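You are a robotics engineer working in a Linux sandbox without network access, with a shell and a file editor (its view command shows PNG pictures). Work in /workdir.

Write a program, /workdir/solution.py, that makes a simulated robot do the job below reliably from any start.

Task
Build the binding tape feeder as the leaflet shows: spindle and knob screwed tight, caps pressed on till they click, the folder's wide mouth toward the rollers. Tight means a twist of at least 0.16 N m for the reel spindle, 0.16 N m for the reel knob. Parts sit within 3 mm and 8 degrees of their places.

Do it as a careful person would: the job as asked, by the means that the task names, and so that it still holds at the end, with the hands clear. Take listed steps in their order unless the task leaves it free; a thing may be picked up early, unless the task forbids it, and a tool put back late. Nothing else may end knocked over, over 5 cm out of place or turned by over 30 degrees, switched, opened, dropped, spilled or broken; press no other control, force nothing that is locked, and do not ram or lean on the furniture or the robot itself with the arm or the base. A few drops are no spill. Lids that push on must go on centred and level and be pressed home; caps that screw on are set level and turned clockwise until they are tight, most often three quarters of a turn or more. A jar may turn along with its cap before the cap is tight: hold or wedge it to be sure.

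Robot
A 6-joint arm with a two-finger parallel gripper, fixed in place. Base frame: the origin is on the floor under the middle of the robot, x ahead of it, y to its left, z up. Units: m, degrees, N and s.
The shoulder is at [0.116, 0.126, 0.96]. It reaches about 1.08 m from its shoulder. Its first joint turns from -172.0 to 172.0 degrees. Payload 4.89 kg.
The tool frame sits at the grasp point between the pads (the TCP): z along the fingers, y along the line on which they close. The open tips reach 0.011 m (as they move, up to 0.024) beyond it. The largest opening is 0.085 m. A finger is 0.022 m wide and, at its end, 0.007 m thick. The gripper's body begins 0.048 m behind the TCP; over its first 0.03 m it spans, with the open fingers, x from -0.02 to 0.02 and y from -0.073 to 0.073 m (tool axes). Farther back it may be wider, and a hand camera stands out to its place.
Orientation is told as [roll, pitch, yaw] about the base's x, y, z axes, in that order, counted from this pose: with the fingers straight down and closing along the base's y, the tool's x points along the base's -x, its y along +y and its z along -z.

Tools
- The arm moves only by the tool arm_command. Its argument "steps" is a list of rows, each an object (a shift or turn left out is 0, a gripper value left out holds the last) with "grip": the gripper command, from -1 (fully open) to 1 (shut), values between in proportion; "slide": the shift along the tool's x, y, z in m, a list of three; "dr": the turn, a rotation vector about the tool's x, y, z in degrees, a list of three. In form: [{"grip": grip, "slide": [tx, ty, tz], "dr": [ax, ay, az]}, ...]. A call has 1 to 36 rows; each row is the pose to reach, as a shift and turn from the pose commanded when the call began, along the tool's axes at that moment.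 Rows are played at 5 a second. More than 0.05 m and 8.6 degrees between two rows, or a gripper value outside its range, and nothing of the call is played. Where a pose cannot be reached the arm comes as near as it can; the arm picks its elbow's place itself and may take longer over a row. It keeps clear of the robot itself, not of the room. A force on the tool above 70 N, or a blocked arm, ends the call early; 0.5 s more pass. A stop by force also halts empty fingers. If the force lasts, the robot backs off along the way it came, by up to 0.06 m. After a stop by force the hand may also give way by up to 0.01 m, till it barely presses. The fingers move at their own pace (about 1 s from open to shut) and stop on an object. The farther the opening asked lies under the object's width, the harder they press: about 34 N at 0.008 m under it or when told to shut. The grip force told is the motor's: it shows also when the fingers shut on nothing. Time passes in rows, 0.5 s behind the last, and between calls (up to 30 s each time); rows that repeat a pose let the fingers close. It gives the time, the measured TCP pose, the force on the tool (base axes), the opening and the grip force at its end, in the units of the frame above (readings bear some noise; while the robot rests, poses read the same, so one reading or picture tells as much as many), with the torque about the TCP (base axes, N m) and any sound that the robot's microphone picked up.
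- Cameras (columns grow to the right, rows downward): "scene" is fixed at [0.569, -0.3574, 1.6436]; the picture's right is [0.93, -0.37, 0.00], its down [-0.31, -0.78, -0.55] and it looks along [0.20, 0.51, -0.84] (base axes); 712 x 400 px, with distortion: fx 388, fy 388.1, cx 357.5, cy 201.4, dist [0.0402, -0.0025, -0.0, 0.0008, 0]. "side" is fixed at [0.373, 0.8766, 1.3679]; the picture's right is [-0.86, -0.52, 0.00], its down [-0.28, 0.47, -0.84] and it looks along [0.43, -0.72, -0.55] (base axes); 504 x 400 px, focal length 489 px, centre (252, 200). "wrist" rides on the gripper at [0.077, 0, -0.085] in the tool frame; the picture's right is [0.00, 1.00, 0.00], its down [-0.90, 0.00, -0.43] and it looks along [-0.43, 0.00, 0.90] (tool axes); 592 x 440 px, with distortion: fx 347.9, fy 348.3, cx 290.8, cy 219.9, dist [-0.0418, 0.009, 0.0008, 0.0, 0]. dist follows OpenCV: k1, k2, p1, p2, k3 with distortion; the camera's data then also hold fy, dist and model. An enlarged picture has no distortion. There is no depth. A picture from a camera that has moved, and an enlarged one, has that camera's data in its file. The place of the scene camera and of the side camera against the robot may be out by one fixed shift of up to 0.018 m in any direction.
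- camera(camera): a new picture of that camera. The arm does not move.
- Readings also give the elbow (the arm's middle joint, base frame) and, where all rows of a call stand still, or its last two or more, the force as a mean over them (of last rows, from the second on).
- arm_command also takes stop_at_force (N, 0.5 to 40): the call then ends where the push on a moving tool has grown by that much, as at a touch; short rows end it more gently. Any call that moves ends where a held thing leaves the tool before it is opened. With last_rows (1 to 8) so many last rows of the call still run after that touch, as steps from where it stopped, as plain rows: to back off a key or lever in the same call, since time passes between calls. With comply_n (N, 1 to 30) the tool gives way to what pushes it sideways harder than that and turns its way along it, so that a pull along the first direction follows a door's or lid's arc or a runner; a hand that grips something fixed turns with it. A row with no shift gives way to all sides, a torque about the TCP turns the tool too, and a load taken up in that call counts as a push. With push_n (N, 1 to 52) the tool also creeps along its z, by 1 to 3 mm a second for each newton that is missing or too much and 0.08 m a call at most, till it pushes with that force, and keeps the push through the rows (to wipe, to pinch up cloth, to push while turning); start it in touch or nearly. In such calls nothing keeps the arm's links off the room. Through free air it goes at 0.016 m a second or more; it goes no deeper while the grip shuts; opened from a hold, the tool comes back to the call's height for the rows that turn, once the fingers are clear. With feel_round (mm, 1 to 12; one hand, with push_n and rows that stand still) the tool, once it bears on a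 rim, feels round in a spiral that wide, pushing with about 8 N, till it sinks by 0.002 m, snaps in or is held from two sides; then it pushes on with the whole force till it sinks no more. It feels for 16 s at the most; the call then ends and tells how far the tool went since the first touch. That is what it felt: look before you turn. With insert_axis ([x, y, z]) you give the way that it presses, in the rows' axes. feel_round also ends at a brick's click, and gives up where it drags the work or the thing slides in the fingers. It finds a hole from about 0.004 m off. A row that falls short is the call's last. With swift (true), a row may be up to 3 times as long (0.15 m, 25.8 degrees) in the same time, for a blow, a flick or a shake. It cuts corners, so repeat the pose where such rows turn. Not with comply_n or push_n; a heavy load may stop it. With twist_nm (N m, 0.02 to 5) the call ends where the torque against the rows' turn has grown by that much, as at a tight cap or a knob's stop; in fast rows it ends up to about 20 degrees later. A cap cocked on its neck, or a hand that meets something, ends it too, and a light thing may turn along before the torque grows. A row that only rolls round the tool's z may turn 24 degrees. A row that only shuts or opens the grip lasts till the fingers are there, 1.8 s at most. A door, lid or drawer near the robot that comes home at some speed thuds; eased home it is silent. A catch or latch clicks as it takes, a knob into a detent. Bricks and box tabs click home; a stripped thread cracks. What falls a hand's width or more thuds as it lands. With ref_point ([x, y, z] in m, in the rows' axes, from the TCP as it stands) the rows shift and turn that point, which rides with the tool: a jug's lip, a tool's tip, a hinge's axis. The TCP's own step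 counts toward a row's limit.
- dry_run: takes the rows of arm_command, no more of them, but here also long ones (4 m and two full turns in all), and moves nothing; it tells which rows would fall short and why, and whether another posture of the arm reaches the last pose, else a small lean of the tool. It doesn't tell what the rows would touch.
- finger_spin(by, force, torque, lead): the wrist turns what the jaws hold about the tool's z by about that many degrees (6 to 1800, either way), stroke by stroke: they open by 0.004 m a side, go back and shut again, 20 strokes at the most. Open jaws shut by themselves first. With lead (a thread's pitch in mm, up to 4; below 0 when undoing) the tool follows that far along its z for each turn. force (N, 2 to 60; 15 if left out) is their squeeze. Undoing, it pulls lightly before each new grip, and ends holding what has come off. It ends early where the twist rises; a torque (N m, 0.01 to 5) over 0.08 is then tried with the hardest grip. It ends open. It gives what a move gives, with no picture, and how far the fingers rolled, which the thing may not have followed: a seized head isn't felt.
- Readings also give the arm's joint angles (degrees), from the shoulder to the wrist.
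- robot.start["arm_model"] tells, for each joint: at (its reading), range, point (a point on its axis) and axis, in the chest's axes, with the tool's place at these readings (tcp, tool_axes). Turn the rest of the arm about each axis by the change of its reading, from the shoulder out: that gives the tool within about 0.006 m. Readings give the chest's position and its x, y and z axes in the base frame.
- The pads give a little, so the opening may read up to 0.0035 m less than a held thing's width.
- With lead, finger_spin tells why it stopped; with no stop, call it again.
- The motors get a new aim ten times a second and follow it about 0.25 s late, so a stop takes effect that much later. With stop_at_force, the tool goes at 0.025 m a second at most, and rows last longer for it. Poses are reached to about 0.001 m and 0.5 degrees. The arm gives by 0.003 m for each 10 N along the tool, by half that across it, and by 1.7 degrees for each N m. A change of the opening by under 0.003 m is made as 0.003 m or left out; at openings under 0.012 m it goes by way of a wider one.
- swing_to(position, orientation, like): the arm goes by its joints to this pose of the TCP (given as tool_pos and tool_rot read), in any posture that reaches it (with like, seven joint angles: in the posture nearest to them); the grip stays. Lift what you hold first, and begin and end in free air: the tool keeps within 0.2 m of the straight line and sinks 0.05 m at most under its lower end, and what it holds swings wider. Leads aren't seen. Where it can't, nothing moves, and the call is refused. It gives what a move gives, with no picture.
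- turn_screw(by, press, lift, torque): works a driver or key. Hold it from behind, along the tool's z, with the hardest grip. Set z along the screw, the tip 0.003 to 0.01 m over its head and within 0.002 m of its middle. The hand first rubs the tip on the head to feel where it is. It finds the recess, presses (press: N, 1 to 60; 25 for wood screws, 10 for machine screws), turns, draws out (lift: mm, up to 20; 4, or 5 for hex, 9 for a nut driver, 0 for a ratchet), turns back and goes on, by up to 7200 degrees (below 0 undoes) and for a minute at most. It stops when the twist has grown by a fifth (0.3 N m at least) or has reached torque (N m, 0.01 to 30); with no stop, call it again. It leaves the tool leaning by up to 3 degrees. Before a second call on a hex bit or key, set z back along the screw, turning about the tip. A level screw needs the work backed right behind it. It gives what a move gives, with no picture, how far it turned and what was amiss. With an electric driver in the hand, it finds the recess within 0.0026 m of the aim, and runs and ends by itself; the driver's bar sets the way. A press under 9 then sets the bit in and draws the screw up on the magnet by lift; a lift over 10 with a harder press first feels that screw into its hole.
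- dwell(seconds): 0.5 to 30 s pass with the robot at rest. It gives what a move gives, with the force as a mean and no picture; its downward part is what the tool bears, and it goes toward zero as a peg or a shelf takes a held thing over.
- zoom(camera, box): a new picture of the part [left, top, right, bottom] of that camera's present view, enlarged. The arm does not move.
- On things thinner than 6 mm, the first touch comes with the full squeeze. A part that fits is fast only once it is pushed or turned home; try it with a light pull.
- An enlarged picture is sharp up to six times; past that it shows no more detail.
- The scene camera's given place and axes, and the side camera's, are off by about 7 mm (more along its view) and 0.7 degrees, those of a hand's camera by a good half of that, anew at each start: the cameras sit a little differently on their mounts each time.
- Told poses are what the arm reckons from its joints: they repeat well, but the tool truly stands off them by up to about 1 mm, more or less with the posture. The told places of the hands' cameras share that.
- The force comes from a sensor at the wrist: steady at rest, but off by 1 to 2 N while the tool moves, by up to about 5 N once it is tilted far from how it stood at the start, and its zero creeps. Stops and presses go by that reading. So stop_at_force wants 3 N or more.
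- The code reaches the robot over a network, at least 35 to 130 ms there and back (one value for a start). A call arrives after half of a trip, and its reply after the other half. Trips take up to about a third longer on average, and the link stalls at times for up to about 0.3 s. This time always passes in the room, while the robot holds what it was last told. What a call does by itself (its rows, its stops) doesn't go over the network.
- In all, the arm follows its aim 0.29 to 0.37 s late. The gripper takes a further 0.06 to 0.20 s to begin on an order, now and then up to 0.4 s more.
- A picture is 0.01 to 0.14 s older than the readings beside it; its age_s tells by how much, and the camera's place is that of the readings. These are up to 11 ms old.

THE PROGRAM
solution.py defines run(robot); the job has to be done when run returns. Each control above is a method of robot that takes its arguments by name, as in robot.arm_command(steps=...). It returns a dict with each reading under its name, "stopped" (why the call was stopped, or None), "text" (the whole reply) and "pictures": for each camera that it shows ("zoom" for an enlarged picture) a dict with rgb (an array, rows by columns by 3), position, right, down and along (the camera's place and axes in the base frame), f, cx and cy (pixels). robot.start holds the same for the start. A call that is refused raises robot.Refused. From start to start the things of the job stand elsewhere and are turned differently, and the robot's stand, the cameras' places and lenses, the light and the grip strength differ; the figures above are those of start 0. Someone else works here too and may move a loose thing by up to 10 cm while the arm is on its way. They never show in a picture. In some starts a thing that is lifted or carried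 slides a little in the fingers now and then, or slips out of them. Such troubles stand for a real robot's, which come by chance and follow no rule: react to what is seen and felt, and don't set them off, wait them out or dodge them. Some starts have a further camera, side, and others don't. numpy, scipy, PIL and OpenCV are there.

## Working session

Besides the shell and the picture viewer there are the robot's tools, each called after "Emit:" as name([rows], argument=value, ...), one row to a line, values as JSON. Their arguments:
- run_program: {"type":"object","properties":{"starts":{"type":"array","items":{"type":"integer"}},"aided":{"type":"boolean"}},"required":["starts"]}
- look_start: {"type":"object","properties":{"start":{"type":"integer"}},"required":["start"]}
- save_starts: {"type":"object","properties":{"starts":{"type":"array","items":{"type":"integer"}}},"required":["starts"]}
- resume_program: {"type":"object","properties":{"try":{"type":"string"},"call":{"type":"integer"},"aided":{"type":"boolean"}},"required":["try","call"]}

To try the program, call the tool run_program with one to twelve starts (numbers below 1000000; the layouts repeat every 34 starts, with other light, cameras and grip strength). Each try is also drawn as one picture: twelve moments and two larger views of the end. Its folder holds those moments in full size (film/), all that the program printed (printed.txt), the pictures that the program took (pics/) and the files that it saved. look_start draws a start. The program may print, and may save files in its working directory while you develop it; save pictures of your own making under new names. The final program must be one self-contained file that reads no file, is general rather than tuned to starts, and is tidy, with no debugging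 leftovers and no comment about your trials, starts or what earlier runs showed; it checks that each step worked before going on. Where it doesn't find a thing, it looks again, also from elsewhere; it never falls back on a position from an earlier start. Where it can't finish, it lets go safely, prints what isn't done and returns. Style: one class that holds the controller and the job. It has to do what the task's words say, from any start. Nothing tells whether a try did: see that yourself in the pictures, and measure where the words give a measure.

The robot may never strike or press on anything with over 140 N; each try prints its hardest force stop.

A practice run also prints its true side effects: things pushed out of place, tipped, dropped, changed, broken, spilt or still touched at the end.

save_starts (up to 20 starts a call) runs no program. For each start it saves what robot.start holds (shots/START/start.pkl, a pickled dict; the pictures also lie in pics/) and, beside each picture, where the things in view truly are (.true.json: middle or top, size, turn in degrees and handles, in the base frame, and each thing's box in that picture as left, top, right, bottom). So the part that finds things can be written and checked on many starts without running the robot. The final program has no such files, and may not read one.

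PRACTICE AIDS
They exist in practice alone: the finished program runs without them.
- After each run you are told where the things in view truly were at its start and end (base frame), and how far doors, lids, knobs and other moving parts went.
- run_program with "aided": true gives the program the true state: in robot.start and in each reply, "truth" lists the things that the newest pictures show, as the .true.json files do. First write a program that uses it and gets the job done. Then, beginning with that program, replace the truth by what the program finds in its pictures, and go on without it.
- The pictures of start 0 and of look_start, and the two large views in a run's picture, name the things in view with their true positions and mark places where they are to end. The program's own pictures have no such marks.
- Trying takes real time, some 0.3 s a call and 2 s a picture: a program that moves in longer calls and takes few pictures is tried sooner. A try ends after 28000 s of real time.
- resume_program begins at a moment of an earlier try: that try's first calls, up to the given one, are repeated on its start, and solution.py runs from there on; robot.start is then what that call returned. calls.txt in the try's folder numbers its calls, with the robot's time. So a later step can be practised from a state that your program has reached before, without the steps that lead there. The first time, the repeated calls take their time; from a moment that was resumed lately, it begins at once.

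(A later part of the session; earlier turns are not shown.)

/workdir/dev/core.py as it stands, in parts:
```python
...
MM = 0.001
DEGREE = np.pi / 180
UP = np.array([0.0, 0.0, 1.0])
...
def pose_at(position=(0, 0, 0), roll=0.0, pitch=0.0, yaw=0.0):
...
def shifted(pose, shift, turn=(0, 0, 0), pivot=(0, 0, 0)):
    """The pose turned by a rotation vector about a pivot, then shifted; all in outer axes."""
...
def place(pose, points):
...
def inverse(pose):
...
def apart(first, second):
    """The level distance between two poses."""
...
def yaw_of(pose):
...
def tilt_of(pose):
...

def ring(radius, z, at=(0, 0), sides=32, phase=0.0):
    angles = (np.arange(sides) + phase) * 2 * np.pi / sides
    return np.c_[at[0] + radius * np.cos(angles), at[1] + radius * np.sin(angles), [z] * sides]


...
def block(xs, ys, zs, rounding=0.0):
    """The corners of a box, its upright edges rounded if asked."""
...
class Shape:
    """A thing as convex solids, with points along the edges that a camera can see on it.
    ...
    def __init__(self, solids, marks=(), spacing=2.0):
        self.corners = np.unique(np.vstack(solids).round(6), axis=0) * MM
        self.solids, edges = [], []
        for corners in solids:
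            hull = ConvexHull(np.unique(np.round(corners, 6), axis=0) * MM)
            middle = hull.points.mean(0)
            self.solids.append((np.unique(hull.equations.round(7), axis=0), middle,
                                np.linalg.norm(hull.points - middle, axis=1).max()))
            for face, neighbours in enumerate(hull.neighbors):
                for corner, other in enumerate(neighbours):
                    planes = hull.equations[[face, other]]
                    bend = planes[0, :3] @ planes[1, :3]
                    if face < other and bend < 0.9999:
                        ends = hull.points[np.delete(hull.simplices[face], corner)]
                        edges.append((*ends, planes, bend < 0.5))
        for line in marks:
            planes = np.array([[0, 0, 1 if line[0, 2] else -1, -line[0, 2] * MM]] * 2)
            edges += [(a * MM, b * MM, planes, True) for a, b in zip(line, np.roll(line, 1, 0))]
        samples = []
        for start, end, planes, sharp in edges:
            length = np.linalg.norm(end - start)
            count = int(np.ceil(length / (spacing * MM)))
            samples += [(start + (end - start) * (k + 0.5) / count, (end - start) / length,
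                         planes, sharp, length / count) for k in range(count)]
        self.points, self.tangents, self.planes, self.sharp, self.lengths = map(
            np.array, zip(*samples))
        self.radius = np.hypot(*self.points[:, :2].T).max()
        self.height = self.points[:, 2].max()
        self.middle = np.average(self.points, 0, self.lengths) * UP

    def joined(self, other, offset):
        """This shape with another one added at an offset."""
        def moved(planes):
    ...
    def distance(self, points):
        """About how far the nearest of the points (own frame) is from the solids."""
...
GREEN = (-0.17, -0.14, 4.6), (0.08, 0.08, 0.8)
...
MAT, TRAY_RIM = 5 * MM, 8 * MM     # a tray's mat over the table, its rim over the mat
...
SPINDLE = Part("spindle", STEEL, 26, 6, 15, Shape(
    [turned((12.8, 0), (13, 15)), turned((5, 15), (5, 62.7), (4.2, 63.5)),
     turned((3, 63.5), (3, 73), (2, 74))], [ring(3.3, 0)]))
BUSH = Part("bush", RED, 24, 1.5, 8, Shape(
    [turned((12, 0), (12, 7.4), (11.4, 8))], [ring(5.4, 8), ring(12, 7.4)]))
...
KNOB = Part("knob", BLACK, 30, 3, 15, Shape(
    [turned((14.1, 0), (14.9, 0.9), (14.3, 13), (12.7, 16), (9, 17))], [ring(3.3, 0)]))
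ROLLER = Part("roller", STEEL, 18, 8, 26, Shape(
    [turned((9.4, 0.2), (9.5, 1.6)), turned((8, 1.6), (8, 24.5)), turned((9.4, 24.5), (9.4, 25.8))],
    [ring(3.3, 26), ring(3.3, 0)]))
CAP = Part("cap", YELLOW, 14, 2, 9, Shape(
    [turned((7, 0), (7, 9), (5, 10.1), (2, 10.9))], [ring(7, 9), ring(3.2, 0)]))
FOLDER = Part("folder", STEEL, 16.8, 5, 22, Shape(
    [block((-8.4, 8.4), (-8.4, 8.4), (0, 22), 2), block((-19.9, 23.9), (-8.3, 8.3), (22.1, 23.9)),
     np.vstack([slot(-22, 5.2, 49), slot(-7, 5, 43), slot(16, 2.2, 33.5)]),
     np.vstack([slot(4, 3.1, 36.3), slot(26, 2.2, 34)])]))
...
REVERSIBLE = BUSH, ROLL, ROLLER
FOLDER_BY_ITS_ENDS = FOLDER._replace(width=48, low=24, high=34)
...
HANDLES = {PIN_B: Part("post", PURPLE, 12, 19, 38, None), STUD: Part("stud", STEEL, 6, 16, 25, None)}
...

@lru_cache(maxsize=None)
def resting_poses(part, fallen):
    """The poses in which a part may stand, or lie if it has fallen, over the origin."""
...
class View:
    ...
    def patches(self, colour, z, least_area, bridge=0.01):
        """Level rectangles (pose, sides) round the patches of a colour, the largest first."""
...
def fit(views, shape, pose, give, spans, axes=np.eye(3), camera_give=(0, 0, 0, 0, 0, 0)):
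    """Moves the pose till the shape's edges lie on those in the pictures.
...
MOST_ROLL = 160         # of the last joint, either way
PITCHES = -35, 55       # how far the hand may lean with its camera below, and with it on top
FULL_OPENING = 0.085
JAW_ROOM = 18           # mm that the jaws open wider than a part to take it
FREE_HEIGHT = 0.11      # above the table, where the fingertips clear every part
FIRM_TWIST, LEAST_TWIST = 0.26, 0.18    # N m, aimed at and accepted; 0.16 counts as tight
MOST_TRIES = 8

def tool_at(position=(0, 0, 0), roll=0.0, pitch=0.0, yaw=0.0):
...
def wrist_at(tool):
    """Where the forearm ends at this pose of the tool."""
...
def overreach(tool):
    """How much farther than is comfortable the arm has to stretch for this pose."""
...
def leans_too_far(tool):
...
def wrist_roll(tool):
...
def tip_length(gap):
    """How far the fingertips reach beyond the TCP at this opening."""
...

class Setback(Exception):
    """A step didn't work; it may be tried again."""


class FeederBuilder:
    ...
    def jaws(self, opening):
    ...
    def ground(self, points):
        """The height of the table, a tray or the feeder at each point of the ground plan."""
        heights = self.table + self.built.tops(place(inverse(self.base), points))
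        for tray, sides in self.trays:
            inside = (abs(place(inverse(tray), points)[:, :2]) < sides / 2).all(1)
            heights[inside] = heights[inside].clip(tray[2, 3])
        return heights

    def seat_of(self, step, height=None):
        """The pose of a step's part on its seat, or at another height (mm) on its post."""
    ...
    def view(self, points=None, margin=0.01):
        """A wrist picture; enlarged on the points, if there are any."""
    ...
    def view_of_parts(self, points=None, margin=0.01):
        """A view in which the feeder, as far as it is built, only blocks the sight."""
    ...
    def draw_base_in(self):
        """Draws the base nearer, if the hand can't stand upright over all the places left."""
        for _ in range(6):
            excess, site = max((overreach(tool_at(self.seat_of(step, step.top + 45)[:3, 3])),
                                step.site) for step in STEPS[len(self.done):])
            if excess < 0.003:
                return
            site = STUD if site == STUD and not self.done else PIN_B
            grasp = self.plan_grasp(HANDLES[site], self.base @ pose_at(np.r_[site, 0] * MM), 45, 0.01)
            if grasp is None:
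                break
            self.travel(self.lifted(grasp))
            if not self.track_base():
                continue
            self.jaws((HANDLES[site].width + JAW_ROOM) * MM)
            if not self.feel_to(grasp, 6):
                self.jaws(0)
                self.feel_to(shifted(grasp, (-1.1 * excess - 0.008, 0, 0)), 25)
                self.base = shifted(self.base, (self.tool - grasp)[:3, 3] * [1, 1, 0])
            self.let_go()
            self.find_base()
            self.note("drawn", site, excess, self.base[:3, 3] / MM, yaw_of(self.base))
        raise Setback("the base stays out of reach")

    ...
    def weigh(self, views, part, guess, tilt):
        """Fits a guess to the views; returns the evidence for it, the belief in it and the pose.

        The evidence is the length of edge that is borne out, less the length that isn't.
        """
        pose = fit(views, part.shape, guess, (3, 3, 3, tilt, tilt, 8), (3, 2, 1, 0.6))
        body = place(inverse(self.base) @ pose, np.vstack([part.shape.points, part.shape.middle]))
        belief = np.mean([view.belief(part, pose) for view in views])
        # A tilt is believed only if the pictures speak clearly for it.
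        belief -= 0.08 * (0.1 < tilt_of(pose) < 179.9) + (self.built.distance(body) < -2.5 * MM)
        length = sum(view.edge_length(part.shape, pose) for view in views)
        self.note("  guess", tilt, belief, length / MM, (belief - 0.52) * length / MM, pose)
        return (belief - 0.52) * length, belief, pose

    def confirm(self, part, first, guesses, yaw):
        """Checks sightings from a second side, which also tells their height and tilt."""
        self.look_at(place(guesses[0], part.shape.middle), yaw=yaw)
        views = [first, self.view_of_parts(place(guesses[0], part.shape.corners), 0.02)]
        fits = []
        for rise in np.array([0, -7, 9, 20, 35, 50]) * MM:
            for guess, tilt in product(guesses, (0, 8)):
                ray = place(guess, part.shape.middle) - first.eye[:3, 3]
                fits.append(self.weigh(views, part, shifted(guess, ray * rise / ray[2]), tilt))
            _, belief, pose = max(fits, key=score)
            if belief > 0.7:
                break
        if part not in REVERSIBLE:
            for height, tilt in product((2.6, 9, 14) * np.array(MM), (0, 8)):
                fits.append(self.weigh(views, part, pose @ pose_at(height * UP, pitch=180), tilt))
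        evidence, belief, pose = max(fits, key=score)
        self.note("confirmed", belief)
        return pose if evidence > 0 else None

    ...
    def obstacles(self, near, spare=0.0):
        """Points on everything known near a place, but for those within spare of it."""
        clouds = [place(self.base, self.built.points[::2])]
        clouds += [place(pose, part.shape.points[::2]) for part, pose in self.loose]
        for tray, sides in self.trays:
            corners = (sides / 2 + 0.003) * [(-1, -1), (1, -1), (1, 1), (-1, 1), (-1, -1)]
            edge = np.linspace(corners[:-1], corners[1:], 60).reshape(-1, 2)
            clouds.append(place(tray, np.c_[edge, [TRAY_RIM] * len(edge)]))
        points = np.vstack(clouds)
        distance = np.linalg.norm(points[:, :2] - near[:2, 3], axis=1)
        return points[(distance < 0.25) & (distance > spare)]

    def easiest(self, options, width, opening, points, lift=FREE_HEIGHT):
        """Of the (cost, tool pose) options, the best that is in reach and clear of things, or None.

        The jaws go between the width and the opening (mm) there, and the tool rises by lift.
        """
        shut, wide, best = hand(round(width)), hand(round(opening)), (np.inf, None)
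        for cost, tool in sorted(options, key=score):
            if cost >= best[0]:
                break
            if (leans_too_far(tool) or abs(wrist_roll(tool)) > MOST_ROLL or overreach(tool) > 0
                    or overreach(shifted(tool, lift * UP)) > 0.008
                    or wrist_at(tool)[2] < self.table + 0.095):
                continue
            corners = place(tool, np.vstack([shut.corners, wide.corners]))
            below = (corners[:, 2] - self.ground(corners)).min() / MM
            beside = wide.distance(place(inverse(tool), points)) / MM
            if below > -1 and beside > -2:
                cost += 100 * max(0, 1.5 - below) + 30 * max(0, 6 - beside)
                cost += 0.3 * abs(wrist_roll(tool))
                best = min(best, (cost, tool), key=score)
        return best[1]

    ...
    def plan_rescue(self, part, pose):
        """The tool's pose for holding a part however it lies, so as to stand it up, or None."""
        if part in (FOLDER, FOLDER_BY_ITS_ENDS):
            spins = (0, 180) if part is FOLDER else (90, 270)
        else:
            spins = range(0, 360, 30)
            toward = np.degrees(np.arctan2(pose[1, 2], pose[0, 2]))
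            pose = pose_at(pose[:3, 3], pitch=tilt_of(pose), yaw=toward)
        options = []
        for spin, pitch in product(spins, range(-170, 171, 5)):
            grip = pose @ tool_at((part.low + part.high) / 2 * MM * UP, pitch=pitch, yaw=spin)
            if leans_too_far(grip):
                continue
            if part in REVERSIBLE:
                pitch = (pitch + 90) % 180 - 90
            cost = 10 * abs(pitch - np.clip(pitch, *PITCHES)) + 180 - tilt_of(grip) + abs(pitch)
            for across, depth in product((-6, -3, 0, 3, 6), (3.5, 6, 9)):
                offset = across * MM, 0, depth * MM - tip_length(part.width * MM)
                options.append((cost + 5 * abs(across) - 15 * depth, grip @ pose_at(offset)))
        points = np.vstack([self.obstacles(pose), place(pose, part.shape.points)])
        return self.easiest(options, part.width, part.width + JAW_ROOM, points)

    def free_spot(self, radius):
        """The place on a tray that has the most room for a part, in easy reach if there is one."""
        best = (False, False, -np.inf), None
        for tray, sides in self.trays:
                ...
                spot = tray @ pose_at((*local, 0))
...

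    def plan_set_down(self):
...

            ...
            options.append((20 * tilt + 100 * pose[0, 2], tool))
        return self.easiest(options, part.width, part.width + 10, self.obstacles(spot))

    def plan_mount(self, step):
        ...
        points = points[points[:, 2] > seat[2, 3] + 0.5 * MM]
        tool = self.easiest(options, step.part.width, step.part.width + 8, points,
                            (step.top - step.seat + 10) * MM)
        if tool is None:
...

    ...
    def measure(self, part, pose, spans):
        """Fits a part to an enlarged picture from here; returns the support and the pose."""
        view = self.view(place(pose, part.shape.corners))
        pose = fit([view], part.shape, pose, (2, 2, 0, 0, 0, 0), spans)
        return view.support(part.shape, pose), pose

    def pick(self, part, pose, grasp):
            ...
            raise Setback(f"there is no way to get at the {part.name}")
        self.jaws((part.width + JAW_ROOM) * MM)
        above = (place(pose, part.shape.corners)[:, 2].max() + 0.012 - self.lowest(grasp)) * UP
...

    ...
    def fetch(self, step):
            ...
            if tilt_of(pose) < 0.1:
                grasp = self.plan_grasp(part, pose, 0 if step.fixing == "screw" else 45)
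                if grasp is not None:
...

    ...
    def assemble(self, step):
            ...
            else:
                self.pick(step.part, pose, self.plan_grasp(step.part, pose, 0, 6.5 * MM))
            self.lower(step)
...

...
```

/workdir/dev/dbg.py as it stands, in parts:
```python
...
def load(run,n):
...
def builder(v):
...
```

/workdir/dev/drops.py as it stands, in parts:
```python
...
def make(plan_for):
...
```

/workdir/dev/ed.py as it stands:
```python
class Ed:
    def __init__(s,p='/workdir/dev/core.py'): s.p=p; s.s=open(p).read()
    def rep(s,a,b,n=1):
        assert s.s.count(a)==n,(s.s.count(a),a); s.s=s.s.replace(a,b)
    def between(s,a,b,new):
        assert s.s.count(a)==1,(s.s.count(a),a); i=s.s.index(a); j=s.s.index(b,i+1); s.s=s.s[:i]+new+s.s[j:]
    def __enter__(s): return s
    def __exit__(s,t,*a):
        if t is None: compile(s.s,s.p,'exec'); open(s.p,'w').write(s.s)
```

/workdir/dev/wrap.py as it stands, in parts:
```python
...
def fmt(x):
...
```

View /workdir/dev/m.png

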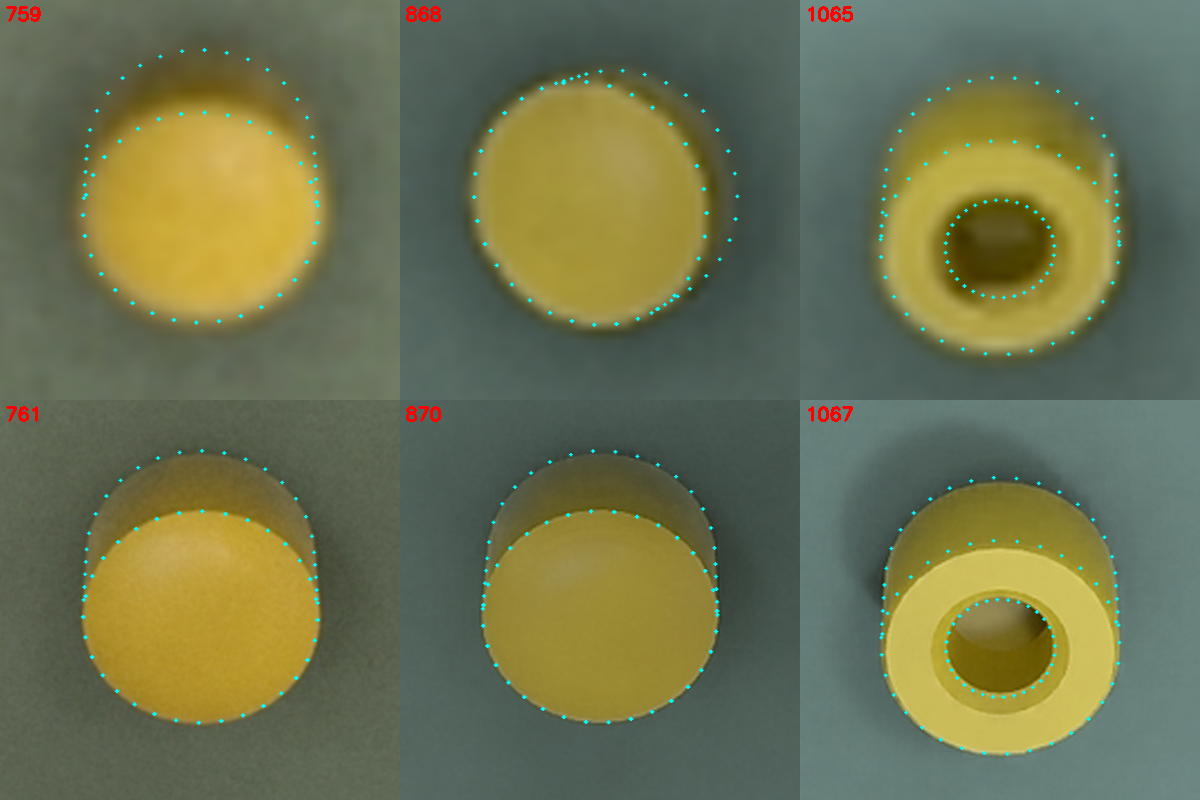

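```bash
cd /workdir/dev && cat > e1.py <<'E'
from ed import Ed
with Ed() as e:
    e.rep("[ring(7, 9), ring(3.2, 0)]","[ring(3.1, 0), ring(4.1, 0)]")
    e.rep('''        self.middle = np.average(self.points, 0, self.lengths) * UP
''','''        self.middle = np.average(self.points, 0, self.lengths) * UP
        widest = self.points[np.hypot(*self.points[:, :2].T) > 0.9 * self.radius, 2]
        self.waist = (widest.min() + widest.max()) / 2 * UP
''')
    e.between('''        body = place(inverse(self.base) @ pose''','''        length = sum(''','''        # A tilt is believed only if the pictures speak clearly for it.
        belief = np.mean([view.belief(part, pose) for view in views]) - 0.08 * is_tilted(pose)
        if any(step.part is part and apart(pose, self.seat_of(step)) < part.shape.radius
               for step in self.done):
            belief = 0.0
''')
    e.between('''        if part not in REVERSIBLE:
            for height''','''        evidence, belief, pose''','''        # The outline may be much the same with the part end for end, or standing straight.
        waist = part.shape.waist
        turned_over = pose @ shifted(np.eye(4), (0, 0, 0), (0, np.pi, 0), waist)
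        for guess in [pose] if part in REVERSIBLE else [pose, turned_over]:
            straight = pose_at(place(guess, waist), 180 * (tilt_of(guess) > 90), yaw=yaw_of(guess))
            fits += [self.weigh(views, part, guess, 8),
                     self.weigh(views, part, straight @ pose_at(-waist), 0)]
''')
    e.rep('''def ring(radius''','''def is_tilted(pose):
    """Whether the pose is neither upright nor straight upside down."""
    return 0.1 < tilt_of(pose) < 179.9


def ring(radius''')
E
python3 e1.py; OMP_NUM_THREADS=1 python3 replay.py "cap,knob,upper disc" 019_start36 020_start68 020_start76 2>&1 | cut -c7-150; python3 crop.py 020_start68 864,37,757 963,965,1044,1046 16
```

```text
36 upper disc 229 was z755.4 up[0. 0. 1.] now <[855.8 390.6 755.4] up[0. 0. 1.]> bel 0.87 ev 439 opp 258
36 knob 254 was z755.4 up[0. 0. 1.] now <[881.2 -92.5 756. ] up[0. 0. 1.]> bel 0.81 ev 57 opp 33
36 cap 398 was z755.4 up[0. 0. 1.] now <[ 780.1 -226.9  755.4] up[0. 0. 1.]> bel 0.90 ev 55 opp 18
36 cap 424 was z754.8 up[0. 0. 1.] now <[ 780.7 -171.9  754.9] up[0. 0. 1.]> bel 0.90 ev 54 opp 22
36 cap 447 was z755.4 up[-0.03  0.01  1.  ] now <[ 822.9 -144.2  755.5] up[0. 0. 1.]> bel 0.95 ev 62 opp 25
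36 cap 466 was z755.4 up[ 0.   -0.05  1.  ] now <[820.8 426.9 755.4] up[0. 0. 1.]> bel 0.90 ev 55 opp 30
36 cap 485 was z755.1 up[ 0.   -0.06  1.  ] now <[821.5 427.2 755. ] up[0. 0. 1.]> bel 0.96 ev 63 opp 45
36 cap 505 was z755.2 up[0. 0. 1.] now <[821.1 426.7 755.3] up[0. 0. 1.]> bel 0.97 ev 64 opp 49
68 upper disc 362 was z754.6 up[0. 0. 1.] now <[864.5 400.1 754.6] up[0. 0. 1.]> bel 0.88 ev 450 opp 282
68 upper disc 392 was z762.1 up[-0.01 -0.09 -1.  ] now <[868.6 362.5 759.5] up[0.01 0.1  0.99]> bel 0.84 ev 392 opp 244
68 upper disc 409 was z762.1 up[-0.01 -0.09 -1.  ] now <[868.7 362.8 759.5] up[0.01 0.09 1.  ]> bel 0.84 ev 398 opp 284
68 upper disc 427 was z761.4 up[-0.   -0.09 -1.  ] now <[868.5 362.9 758.7] up[0.   0.09 1.  ]> bel 0.85 ev 409 opp 273
68 upper disc 444 was z762.0 up[-0.01 -0.09 -1.  ] now <[868.6 362.7 759.4] up[0.01 0.09 1.  ]> bel 0.85 ev 408 opp 263
68 upper disc 461 was z759.2 up[0.   0.09 1.  ] now <[868.7 362.8 759.2] up[0.   0.09 1.  ]> bel 0.89 ev 464 opp 314
68 upper disc 480 was z754.5 up[0. 0. 1.] now <[831.1 435.5 754.5] up[0. 0. 1.]> bel 0.92 ev 492 opp 305
68 knob 505 was z755.1 up[0. 0. 1.] now <[ 866.3 -112.5  755.1] up[0. 0. 1.]> bel 0.81 ev 58 opp 31
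68 knob 536 was z763.5 up[-0.96  0.29 -0.04] now <[806.9 107.7 763.5] up[ 0.94 -0.33  0.03]> bel 0.68 ev 32 opp 30
68 knob 557 was z770.8 up[-0.    0.03 -1.  ] now <[826.3 435.1 770.8] up[ 0.  0. -1.]> bel 0.95 ev 100 opp 60
68 knob 577 was z768.8 up[-0.27  0.96 -0.  ] now <[835.9 428.4 768.8] up[-0.27  0.96 -0.  ]> bel 0.78 ev 51 opp 44
68 knob 597 was z754.8 up[0. 0. 1.] now <[831.4 435.7 754.8] up[0. 0. 1.]> bel 0.86 ev 69 opp 39
68 cap 837 was z754.8 up[0. 0. 1.] now <[ 766.4 -247.7  754.8] up[0. 0. 1.]> bel 0.91 ev 56 opp 19
68 cap 868 was z754.1 up[-0.17  0.15  0.97] now <[ 766.5 -192.7  754.9] up[0. 0. 1.]> bel 0.86 ev 49 opp 13
68 cap 888 was z754.1 up[-0.03  0.    1.  ] now <[830.8 437.6 754.2] up[0. 0. 1.]> bel 0.91 ev 55 opp 28
68 cap 907 was z754.2 up[0. 0. 1.] now <[830.4 436.5 754.3] up[0. 0. 1.]> bel 0.94 ev 61 opp 31
68 cap 933 was z754.7 up[0. 0. 1.] now <[794.2 -97.9 754.8] up[0. 0. 1.]> bel 0.93 ev 59 opp 29
68 cap 963 was z748.7 up[-0.25 -0.05  0.97] now <[857.8  31.7 754.8] up[0.81 0.58 0.08]> bel 0.78 ev 54 opp 37
68 cap 981 was z820.7 up[-0.3  -0.08  0.95] now None bel 0.00 ev -0 opp -0
68 cap 1013 was z816.7 up[0. 0. 1.] now None bel 0.00 ev -13 opp -13
68 cap 1044 was z756.5 up[-0.83 -0.56 -0.09] now <[857.   32.1 756.4] up[0.84 0.55 0.01]> bel 0.73 ev 35 opp 33
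68 cap 1065 was z757.0 up[0. 0. 1.] now <[829.6 436.5 766. ] up[ 0.  0. -1.]> bel 0.93 ev 92 opp 66
68 cap 1105 was z756.5 up[-0.01 -0.02  1.  ] now <[830.8 436.6 765.4] up[-0.  0. -1.]> bel 0.92 ev 90 opp 69
68 cap 1124 was z756.2 up[ 0.01 -0.02  1.  ] now <[831.2 435.7 765. ] up[ 0.  0. -1.]> bel 0.90 ev 84 opp 67
68 cap 1143 was z756.4 up[0. 0. 1.] now <[830.9 435.6 765.4] up[-0.  0. -1.]> bel 0.90 ev 85 opp 66
68 cap 1183 was z756.5 up[0. 0. 1.] now <[829.7 436.3 765.4] up[ 0.  0. -1.]> bel 0.91 ev 86 opp 69
68 cap 1224 was z756.5 up[0. 0. 1.] now <[831.1 435.2 765.4] up[-0.  0. -1.]> bel 0.89 ev 83 opp 67
76 upper disc 368 was z756.4 up[ 0. -0.  1.] now <[919.9 430.7 756.4] up[0. 0. 1.]> bel 0.81 ev 367 opp 260
76 upper disc 400 was z774.7 up[0.03 0.35 0.93] now <[914.2 363.1 774.7] up[0.03 0.35 0.93]> bel 0.71 ev 224 opp 177
76 upper disc 419 was z756.1 up[0. 0. 1.] now <[912.7   2.  756.1] up[0. 0. 1.]> bel 0.95 ev 532 opp 360
76 knob 445 was z757.5 up[0. 0. 1.] now <[934.8 -82.3 757.5] up[0. 0. 1.]> bel 0.84 ev 64 opp 35
76 knob 476 was z815.7 up[0. 0. 1.] now <[907.2 242.9 815.6] up[0. 0. 1.]> bel 0.76 ev 49 opp 25
76 cap 687 was z756.3 up[0. 0. 1.] now <[ 834.1 -177.7  756.4] up[0. 0. 1.]> bel 0.92 ev 57 opp 22
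76 cap 719 was z756.7 up[-0.28  0.08  0.96] now <[ 834.8 -122.6  756.8] up[0. 0. 1.]> bel 0.83 ev 45 opp 11
76 cap 739 was z756.3 up[-0.07 -0.    1.  ] now <[ 892.8 -137.2  756.4] up[0. 0. 1.]> bel 0.86 ev 49 opp 15
76 cap 759 was z756.2 up[0. 0. 1.] now <[ 893.4 -139.4  756.3] up[0. 0. 1.]> bel 0.87 ev 50 opp 20
76 cap 786 was z756.3 up[-0.31  0.27  0.91] now <[850.8   0.8 763.1] up[ 0.09 -0.99  0.04]> bel 0.76 ev 40 opp 39
76 cap 803 was z762.3 up[-0.08  1.   -0.03] now <[851.5   1.1 762.2] up[ 0.1  -1.    0.01]> bel 0.75 ev 38 opp 25
76 cap 824 was z758.4 up[0. 0. 1.] now <[ 892.5 -140.3  767.4] up[ 0.  0. -1.]> bel 0.89 ev 83 opp 66
76 cap 857 was z767.3 up[ 0.17 -0.01  0.99] now <[950.4 170.8 776.6] up[-0.  0. -1.]> bel 0.78 ev 55 opp 46
76 cap 882 was z767.3 up[0. 0. 1.] now <[950.4 171.  776.3] up[-0.  0. -1.]> bel 0.85 ev 74 opp 59
76 cap 906 was z767.7 up[0. 0. 1.] now <[950.5 171.2 776.4] up[ 0. -0. -1.]> bel 0.87 ev 71 opp 52
76 cap 929 was z766.8 up[ 0.01 -0.03  1.  ] now <[950.8 170.9 775.9] up[ 0.  0. -1.]> bel 0.84 ev 66 opp 48
76 cap 948 was z758.3 up[0. 0. 1.] now <[ 891.3 -139.1  767.3] up[ 0.  0. -1.]> bel 0.86 ev 75 opp 57
76 cap 990 was z758.4 up[0. 0. 1.] now <[ 890.7 -138.9  767.3] up[-0.  0. -1.]> bel 0.84 ev 72 opp 65
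76 cap 1031 was z758.8 up[ 0.04 -0.01  1.  ] now <[ 894.  -136.2  767.8] up[-0.  0. -1.]> bel 0.88 ev 81 opp 69
76 cap 1051 was z758.8 up[0. 0. 1.] now <[ 892.9 -137.2  767.7] up[-0.  0. -1.]> bel 0.86 ev 76 opp 67
```

View /workdir/dev/m.png

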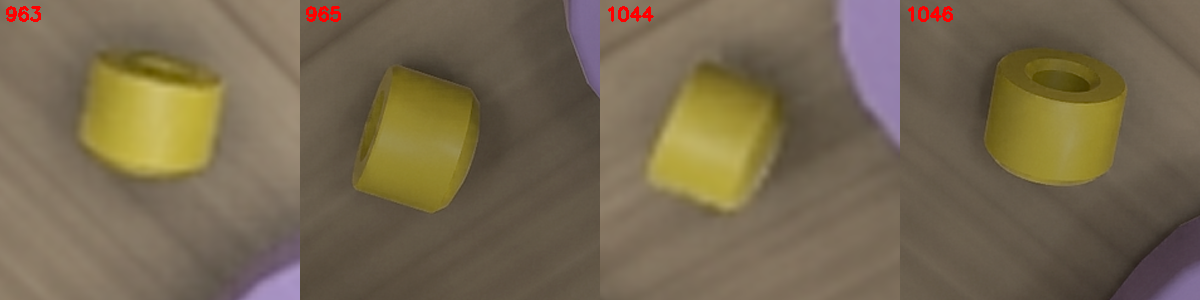

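```bash
cd /workdir/dev && grep -n 'def weigh\|def is_tilted\|self.waist\|def edge_length' core.py && cat > e2.py <<'E'
from ed import Ed
with Ed() as e:
    e.between('''@lru_cache(maxsize=None)
def hand(gap):''','''class Setback''','''def finger(side, gap):
    """The three blocks of a finger in the tool frame, at an opening in mm."""
    tip = tip_length(gap * MM) / MM
    return [block((-depth, depth), sorted((side * gap / 2, side * (gap / 2 + thickness))),
                  (tip - end, tip - start))
            for depth, thickness, start, end in ((11, 8, 0, 15), (11, 14, 15, 34), (18, 38, 34, 72))]


@lru_cache(maxsize=None)
def hand(*gaps):
    """The space that the gripper and its camera take as the jaws go between openings (mm)."""
    solids = [block((-38, 38), (-73, 73), (-240, -48)), block((20, 100), (-25, 25), (-125, -90))]
    for side in (-1, 1):
        solids += [np.vstack(blocks) for blocks in zip(*(finger(side, gap) for gap in gaps))]
    return Shape(solids, spacing=20)


''')
    e.rep('''JAW_ROOM = 18           # mm that the jaws open wider than a part to take it
''','')
    e.rep('MOST_TRIES = 8','MOST_TRIES = 12')
    e.rep('''        for tray, sides in self.trays:
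            corners = (sides / 2 + 0.003) * ''','''        for (tray, sides), outside in product(self.trays, (1 * MM, 5 * MM)):
            corners = (sides / 2 + outside) * ''')
    e.between('''    def easiest(''','''    def free_spot(''','''    def easiest(self, options, width, room, points, own=np.zeros((0, 3)), lift=FREE_HEIGHT):
        """Of the (cost, tool pose) options, the best that is in reach and clear, or None.

        The jaws go between the width and so much more room (mm) there, clear of the points;
        open, they are also clear of the part's own points. The tool rises by lift from there.
        """
        swept, wide = hand(round(width), round(width + room)), hand(round(width + room))
        best = np.inf, None
        for cost, tool in sorted(options, key=score):
            if cost >= best[0]:
                break
            if (leans_too_far(tool) or abs(wrist_roll(tool)) > MOST_ROLL or overreach(tool) > 0
                    or overreach(shifted(tool, lift * UP)) > 0.008
                    or wrist_at(tool)[2] < self.table + 0.095):
                continue
            corners, back = place(tool, swept.corners), inverse(tool)
            below = (corners[:, 2] - self.ground(corners)).min() / MM
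            if below < -1:
                continue
            beside = min(swept.distance(place(back, points)), wide.distance(place(back, own))) / MM
            if beside > -2:
                cost += 100 * max(0, 1.5 - below) + 30 * max(0, 6 - beside)
                cost += 0.3 * abs(wrist_roll(tool))
                best = min(best, (cost, tool), key=score)
        return best[1]

    @property
    def jaw_room(self):
        """How much wider than a part the jaws open to take it (mm); less at times, for tight spots."""
        return 7 if self.tries % 3 == 2 else 18

    def plan_grasp(self, part, pose, centred=False, spare=0.0):
        """The tool's pose for holding an upright part, as straight down as may be, or None.

        Centred, the tool's axis is the part's.
        """
        yaws = yaw_of(pose) + np.array([0, 180]) if part is FOLDER else range(0, 360, 10)
        options = []
        for lean, across in [(0, 0)] if centred else product(range(0, 46, 5), (0, -3, 3, -6, 6)):
            tips = part.low + 11 * np.sin(lean * DEGREE)
            crossing = (tips + part.high) / 2
            depth = (crossing - tips) * MM / np.cos(lean * DEGREE) - tip_length(part.width * MM)
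            for yaw, pitch in product(yaws, {-lean, lean}) if tips < part.high - 2 else ():
                tool = tool_at(pose[:3, 3] + crossing * MM * UP, pitch=pitch, yaw=yaw)
                options.append((10 * lean + 25 * abs(across),
                                tool @ pose_at((across * MM, 0, depth))))
        return self.easiest(options, part.width, self.jaw_room, self.obstacles(pose, spare))

    def plan_rescue(self, part, pose):
        """The tool's pose for holding a part however it lies, so as to stand it up, or None."""
        if part in (FOLDER, FOLDER_BY_ITS_ENDS):
            spins = (0, 180) if part is FOLDER else (90, 270)
        else:
            spins = range(0, 360, 15)
            toward = np.degrees(np.arctan2(pose[1, 2], pose[0, 2]))
            pose = pose_at(pose[:3, 3], pitch=tilt_of(pose), yaw=toward)
        options = []
        for spin, pitch in product(spins, range(-180, 180, 5)):
            grip = pose @ tool_at((part.low + part.high) / 2 * MM * UP, pitch=pitch, yaw=spin)
            if leans_too_far(grip):
                continue
            if part in REVERSIBLE:
                pitch = (pitch + 90) % 180 - 90
            cost = 10 * abs(pitch - np.clip(pitch, *PITCHES)) + 180 - tilt_of(grip) + abs(pitch)
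            for across, depth in product((-6, -3, 0, 3, 6), (-1, 3.5, 6, 9)):
                offset = across * MM, 0, depth * MM - tip_length(part.width * MM)
                options.append((cost + 5 * abs(across) - 15 * depth, grip @ pose_at(offset)))
        return self.easiest(options, part.width, self.jaw_room, self.obstacles(pose),
                            own=place(pose, part.shape.points))

''')
    e.rep("part.width, part.width + 10, self.obstacles(spot))","part.width, 11, self.obstacles(spot))")
    e.rep('''step.part.width, step.part.width + 8, points,
                            (step.top - step.seat + 10) * MM)''','''step.part.width, 8, points,
                            lift=(step.top - step.seat + 10) * MM)''')
    e.rep("self.jaws((part.width + JAW_ROOM) * MM)","self.jaws((part.width + self.jaw_room) * MM)")
    e.rep("self.jaws((HANDLES[site].width + JAW_ROOM) * MM)","self.jaws((HANDLES[site].width + self.jaw_room) * MM)")
    e.rep("self.base @ pose_at(np.r_[site, 0] * MM), 45, 0.01)","self.base @ pose_at(np.r_[site, 0] * MM), spare=0.01)")
    e.rep('''self.plan_grasp(part, pose, 0 if step.fixing == "screw" else 45)''','''self.plan_grasp(part, pose, centred=step.fixing == "screw")''')
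    e.rep("self.plan_grasp(step.part, pose, 0, 6.5 * MM)","self.plan_grasp(step.part, pose, True, 6.5 * MM)")
E
python3 e2.py && cat > t2.py <<'E'
from dbg import *
import wrap,time
v=load('020_start70',456); b=builder(v); b.trays=[]; b.loose=[]
pose=pose_at((.856,.159,.764)); print(place(inverse(b.base),pose[:3,3])*1e3)
for b.tries in (1,2):
    for f in (lambda: b.plan_grasp(KNOB,pose,True), lambda: b.plan_grasp(KNOB,pose), lambda: b.plan_rescue(KNOB,pose)):
        t=time.time(); g=f(); print(b.jaw_room,g is not None and (wrap.fmt(g),hand(30,30+b.jaw_room).distance(place(inverse(g),b.obstacles(pose)))*1e3),round(time.time()-t,1))
E
python3 t2.py
```

```text
60:def is_tilted(pose):
136:        self.waist = (widest.min() + widest.max()) / 2 * UP
405:    def edge_length(self, shape, pose):
900:    def weigh(self, views, part, guess, tilt):
[ 10.92 -11.3   14.21]
18 False 0.1
18 ('<[848.2 149.7 790.7] yaw-130.0 up[ 0.22  0.26 -0.94]>', np.float64(0.3211904641294682)) 4.0
18 ('<[848.3 151.3 790.7] yaw-135.0 up[ 0.18  0.18 -0.97]>', np.float64(0.5610867750092292)) 7.7
7 False 0.1
7 ('<[848.2 149.7 790.7] yaw-130.0 up[ 0.22  0.26 -0.94]>', np.float64(0.5459244867794983)) 4.0
7 ('<[846.1 149.1 793.9] yaw-135.0 up[ 0.24  0.24 -0.94]>', np.float64(4.260566884709591)) 10.2
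```

```bash
cd /workdir/dev && cat > e2.py <<'E'
from ed import Ed
with Ed() as e:
    e.rep("(-1, 3.5, 6, 9)","(3.5, 6, 9)")
    e.rep('''        """Points on everything known near a place, but for those within spare of it."""
        clouds = [place(self.base, self.built.points[::2])]
''','''        """Points on everything known near a place, but for those within spare of it.

        The hand comes from above, so the space under the reel's discs counts as taken too.
        """
        feeder = place(self.base, self.built.points[::2])
        clouds = [feeder] + [feeder[feeder[:, 2] > self.table + 0.035][::2] - drop * UP
                             for drop in (0.01, 0.02)]
''')
    e.rep("(distance < 0.25) & (distance > spare)","(distance < 0.18) & (distance > spare)")
    e.rep('''        best = np.inf, None
        for cost, tool in sorted(options, key=score):''','''        roll = (0, 0, 100, -100)[self.tries % 4]     # later tries come from other sides
        best = np.inf, None
        for cost, tool in sorted(options, key=score):''')
    e.rep("cost += 0.3 * abs(wrist_roll(tool))\n","cost += 0.3 * abs(wrist_roll(tool) - roll)\n")
    e.rep('''        view = self.view(place(pose, part.shape.corners))
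        pose = fit([view], part.shape, pose, (2, 2, 0''','''        view = self.view_of_parts(place(pose, part.shape.corners))
        pose = fit([view], part.shape, pose, (2, 2, 0''')
E
python3 e2.py; python3 t2.py; cat >> t2.py <<'E'
v=load('020_start83',172); b=builder(v); b.loose=[]; b.tries=1
w=load('020_start83',163); w2=load('020_start83',161)
b.trays=[t for x in (w,w2) for t in x.patches(GREEN,b.table+MAT,0.03)[:1]]; print([(wrap.fmt(t),s) for t,s in b.trays])
for part in (BUSH,CAP,ROLLER,SPINDLE,FOLDER):
    pose=pose_at((.6932,-.0492+(.012-min(part.width/2,12)*MM),.7545))
    t=time.time(); g=b.plan_grasp(part,pose,part is SPINDLE); print(part.name,g is not None and (wrap.fmt(g),hand(round(part.width),round(part.width)+18).distance(place(inverse(g),b.obstacles(pose)))*1e3),round(time.time()-t,1))
E
sed -i 's/^for b.tries in (1,2):/for b.tries in ():/' t2.py; python3 t2.py
```

```text
[ 10.92 -11.3   14.21]
18 False 0.1
18 ('<[850.3 149.1 792.5] yaw-120.0 up[ 0.29  0.5  -0.82]>', np.float64(-1.8230314935224583)) 4.1
18 ('<[848.3 151.3 790.7] yaw-135.0 up[ 0.18  0.18 -0.97]>', np.float64(0.5610867750092292)) 7.8
7 False 0.1
7 ('<[848.2 149.7 790.7] yaw-130.0 up[ 0.22  0.26 -0.94]>', np.float64(-0.1808683177876129)) 2.8
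7 ('<[848.3 151.3 790.7] yaw-135.0 up[ 0.18  0.18 -0.97]>', np.float64(0.5610867750092292)) 5.4
[ 10.92 -11.3   14.21]
[('<[ 728.2 -179.6  754.2] yaw89.1 up[0. 0. 1.]>', array([0.28, 0.2 ])), ('<[ 728.2 -181.4  754.2] yaw88.9 up[0. 0. 1.]>', array([0.29, 0.2 ]))]
bush ('<[693.2 -55.2 779.8] yaw90.0 up[ 0.  0. -1.]>', np.float64(6.390028630635554)) 1.3
cap ('<[693.2 -50.2 780.7] yaw90.0 up[ 0.  0. -1.]>', np.float64(1.524356501510251)) 3.6
roller ('<[693.2 -46.2 786.6] yaw160.0 up[ 0.  0. -1.]>', np.float64(0.27078150612819957)) 1.5
spindle ('<[693.2 -49.2 784.2] yaw90.0 up[ 0.  0. -1.]>', np.float64(0.4571925660729025)) 0.1
folder ('<[688.8 -45.6 785.7] yaw180.0 up[ 0.26  0.   -0.97]>', np.float64(-1.8351551491444413)) 0.2
```

```bash
cd /workdir/dev && cat > e2.py <<'E'
from ed import Ed
with Ed() as e:
    e.between('''        options = []
        for lean, across in [(0, 0)]''','''        return self.easiest(options, part.width, self.jaw_room, self.obstacles(pose, spare))''','''        leans, offsets = ([0], [0]) if centred else (range(0, 46, 5), (0, -3, 3, -6, 6))
        options = []
        for lean, across, higher in product(leans, offsets, (0, 5)):
            tips = part.low + higher + 11 * np.sin(lean * DEGREE)
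            crossing = (tips + part.high) / 2
            depth = (crossing - tips) * MM / np.cos(lean * DEGREE) - tip_length(part.width * MM)
            for yaw, pitch in product(yaws, {-lean, lean}) if tips < part.high - 2 else ():
                tool = tool_at(pose[:3, 3] + crossing * MM * UP, pitch=pitch, yaw=yaw)
                options.append((10 * lean + 25 * (abs(across) + higher),
                                tool @ pose_at((across * MM, 0, depth))))
''')
E
python3 e2.py; python3 t2.py | tail -5; cd ..; cat > solution.py <<'E'
import sys; sys.path.insert(0,'/workdir/dev')
import drops
run = drops.make(lambda rng: {k: int(rng.choice([0, 0, 45])) if k not in (2, 4) else 0 for k in range(11)})
E
```

```text
bush ('<[693.2 -55.2 779.8] yaw90.0 up[ 0.  0. -1.]>', np.float64(6.390028630635554)) 1.1
cap ('<[693.2 -50.2 780.7] yaw90.0 up[ 0.  0. -1.]>', np.float64(1.524356501510251)) 2.7
roller ('<[693.2 -46.2 791.6] yaw160.0 up[ 0.  0. -1.]>', np.float64(5.270781506128204)) 1.0
spindle ('<[693.2 -49.2 784.2] yaw90.0 up[ 0.  0. -1.]>', np.float64(0.4571925660729025)) 0.2
folder ('<[693.2 -45.6 788.7] yaw180.0 up[ 0.  0. -1.]>', np.float64(2.276666516178558)) 0.1
```

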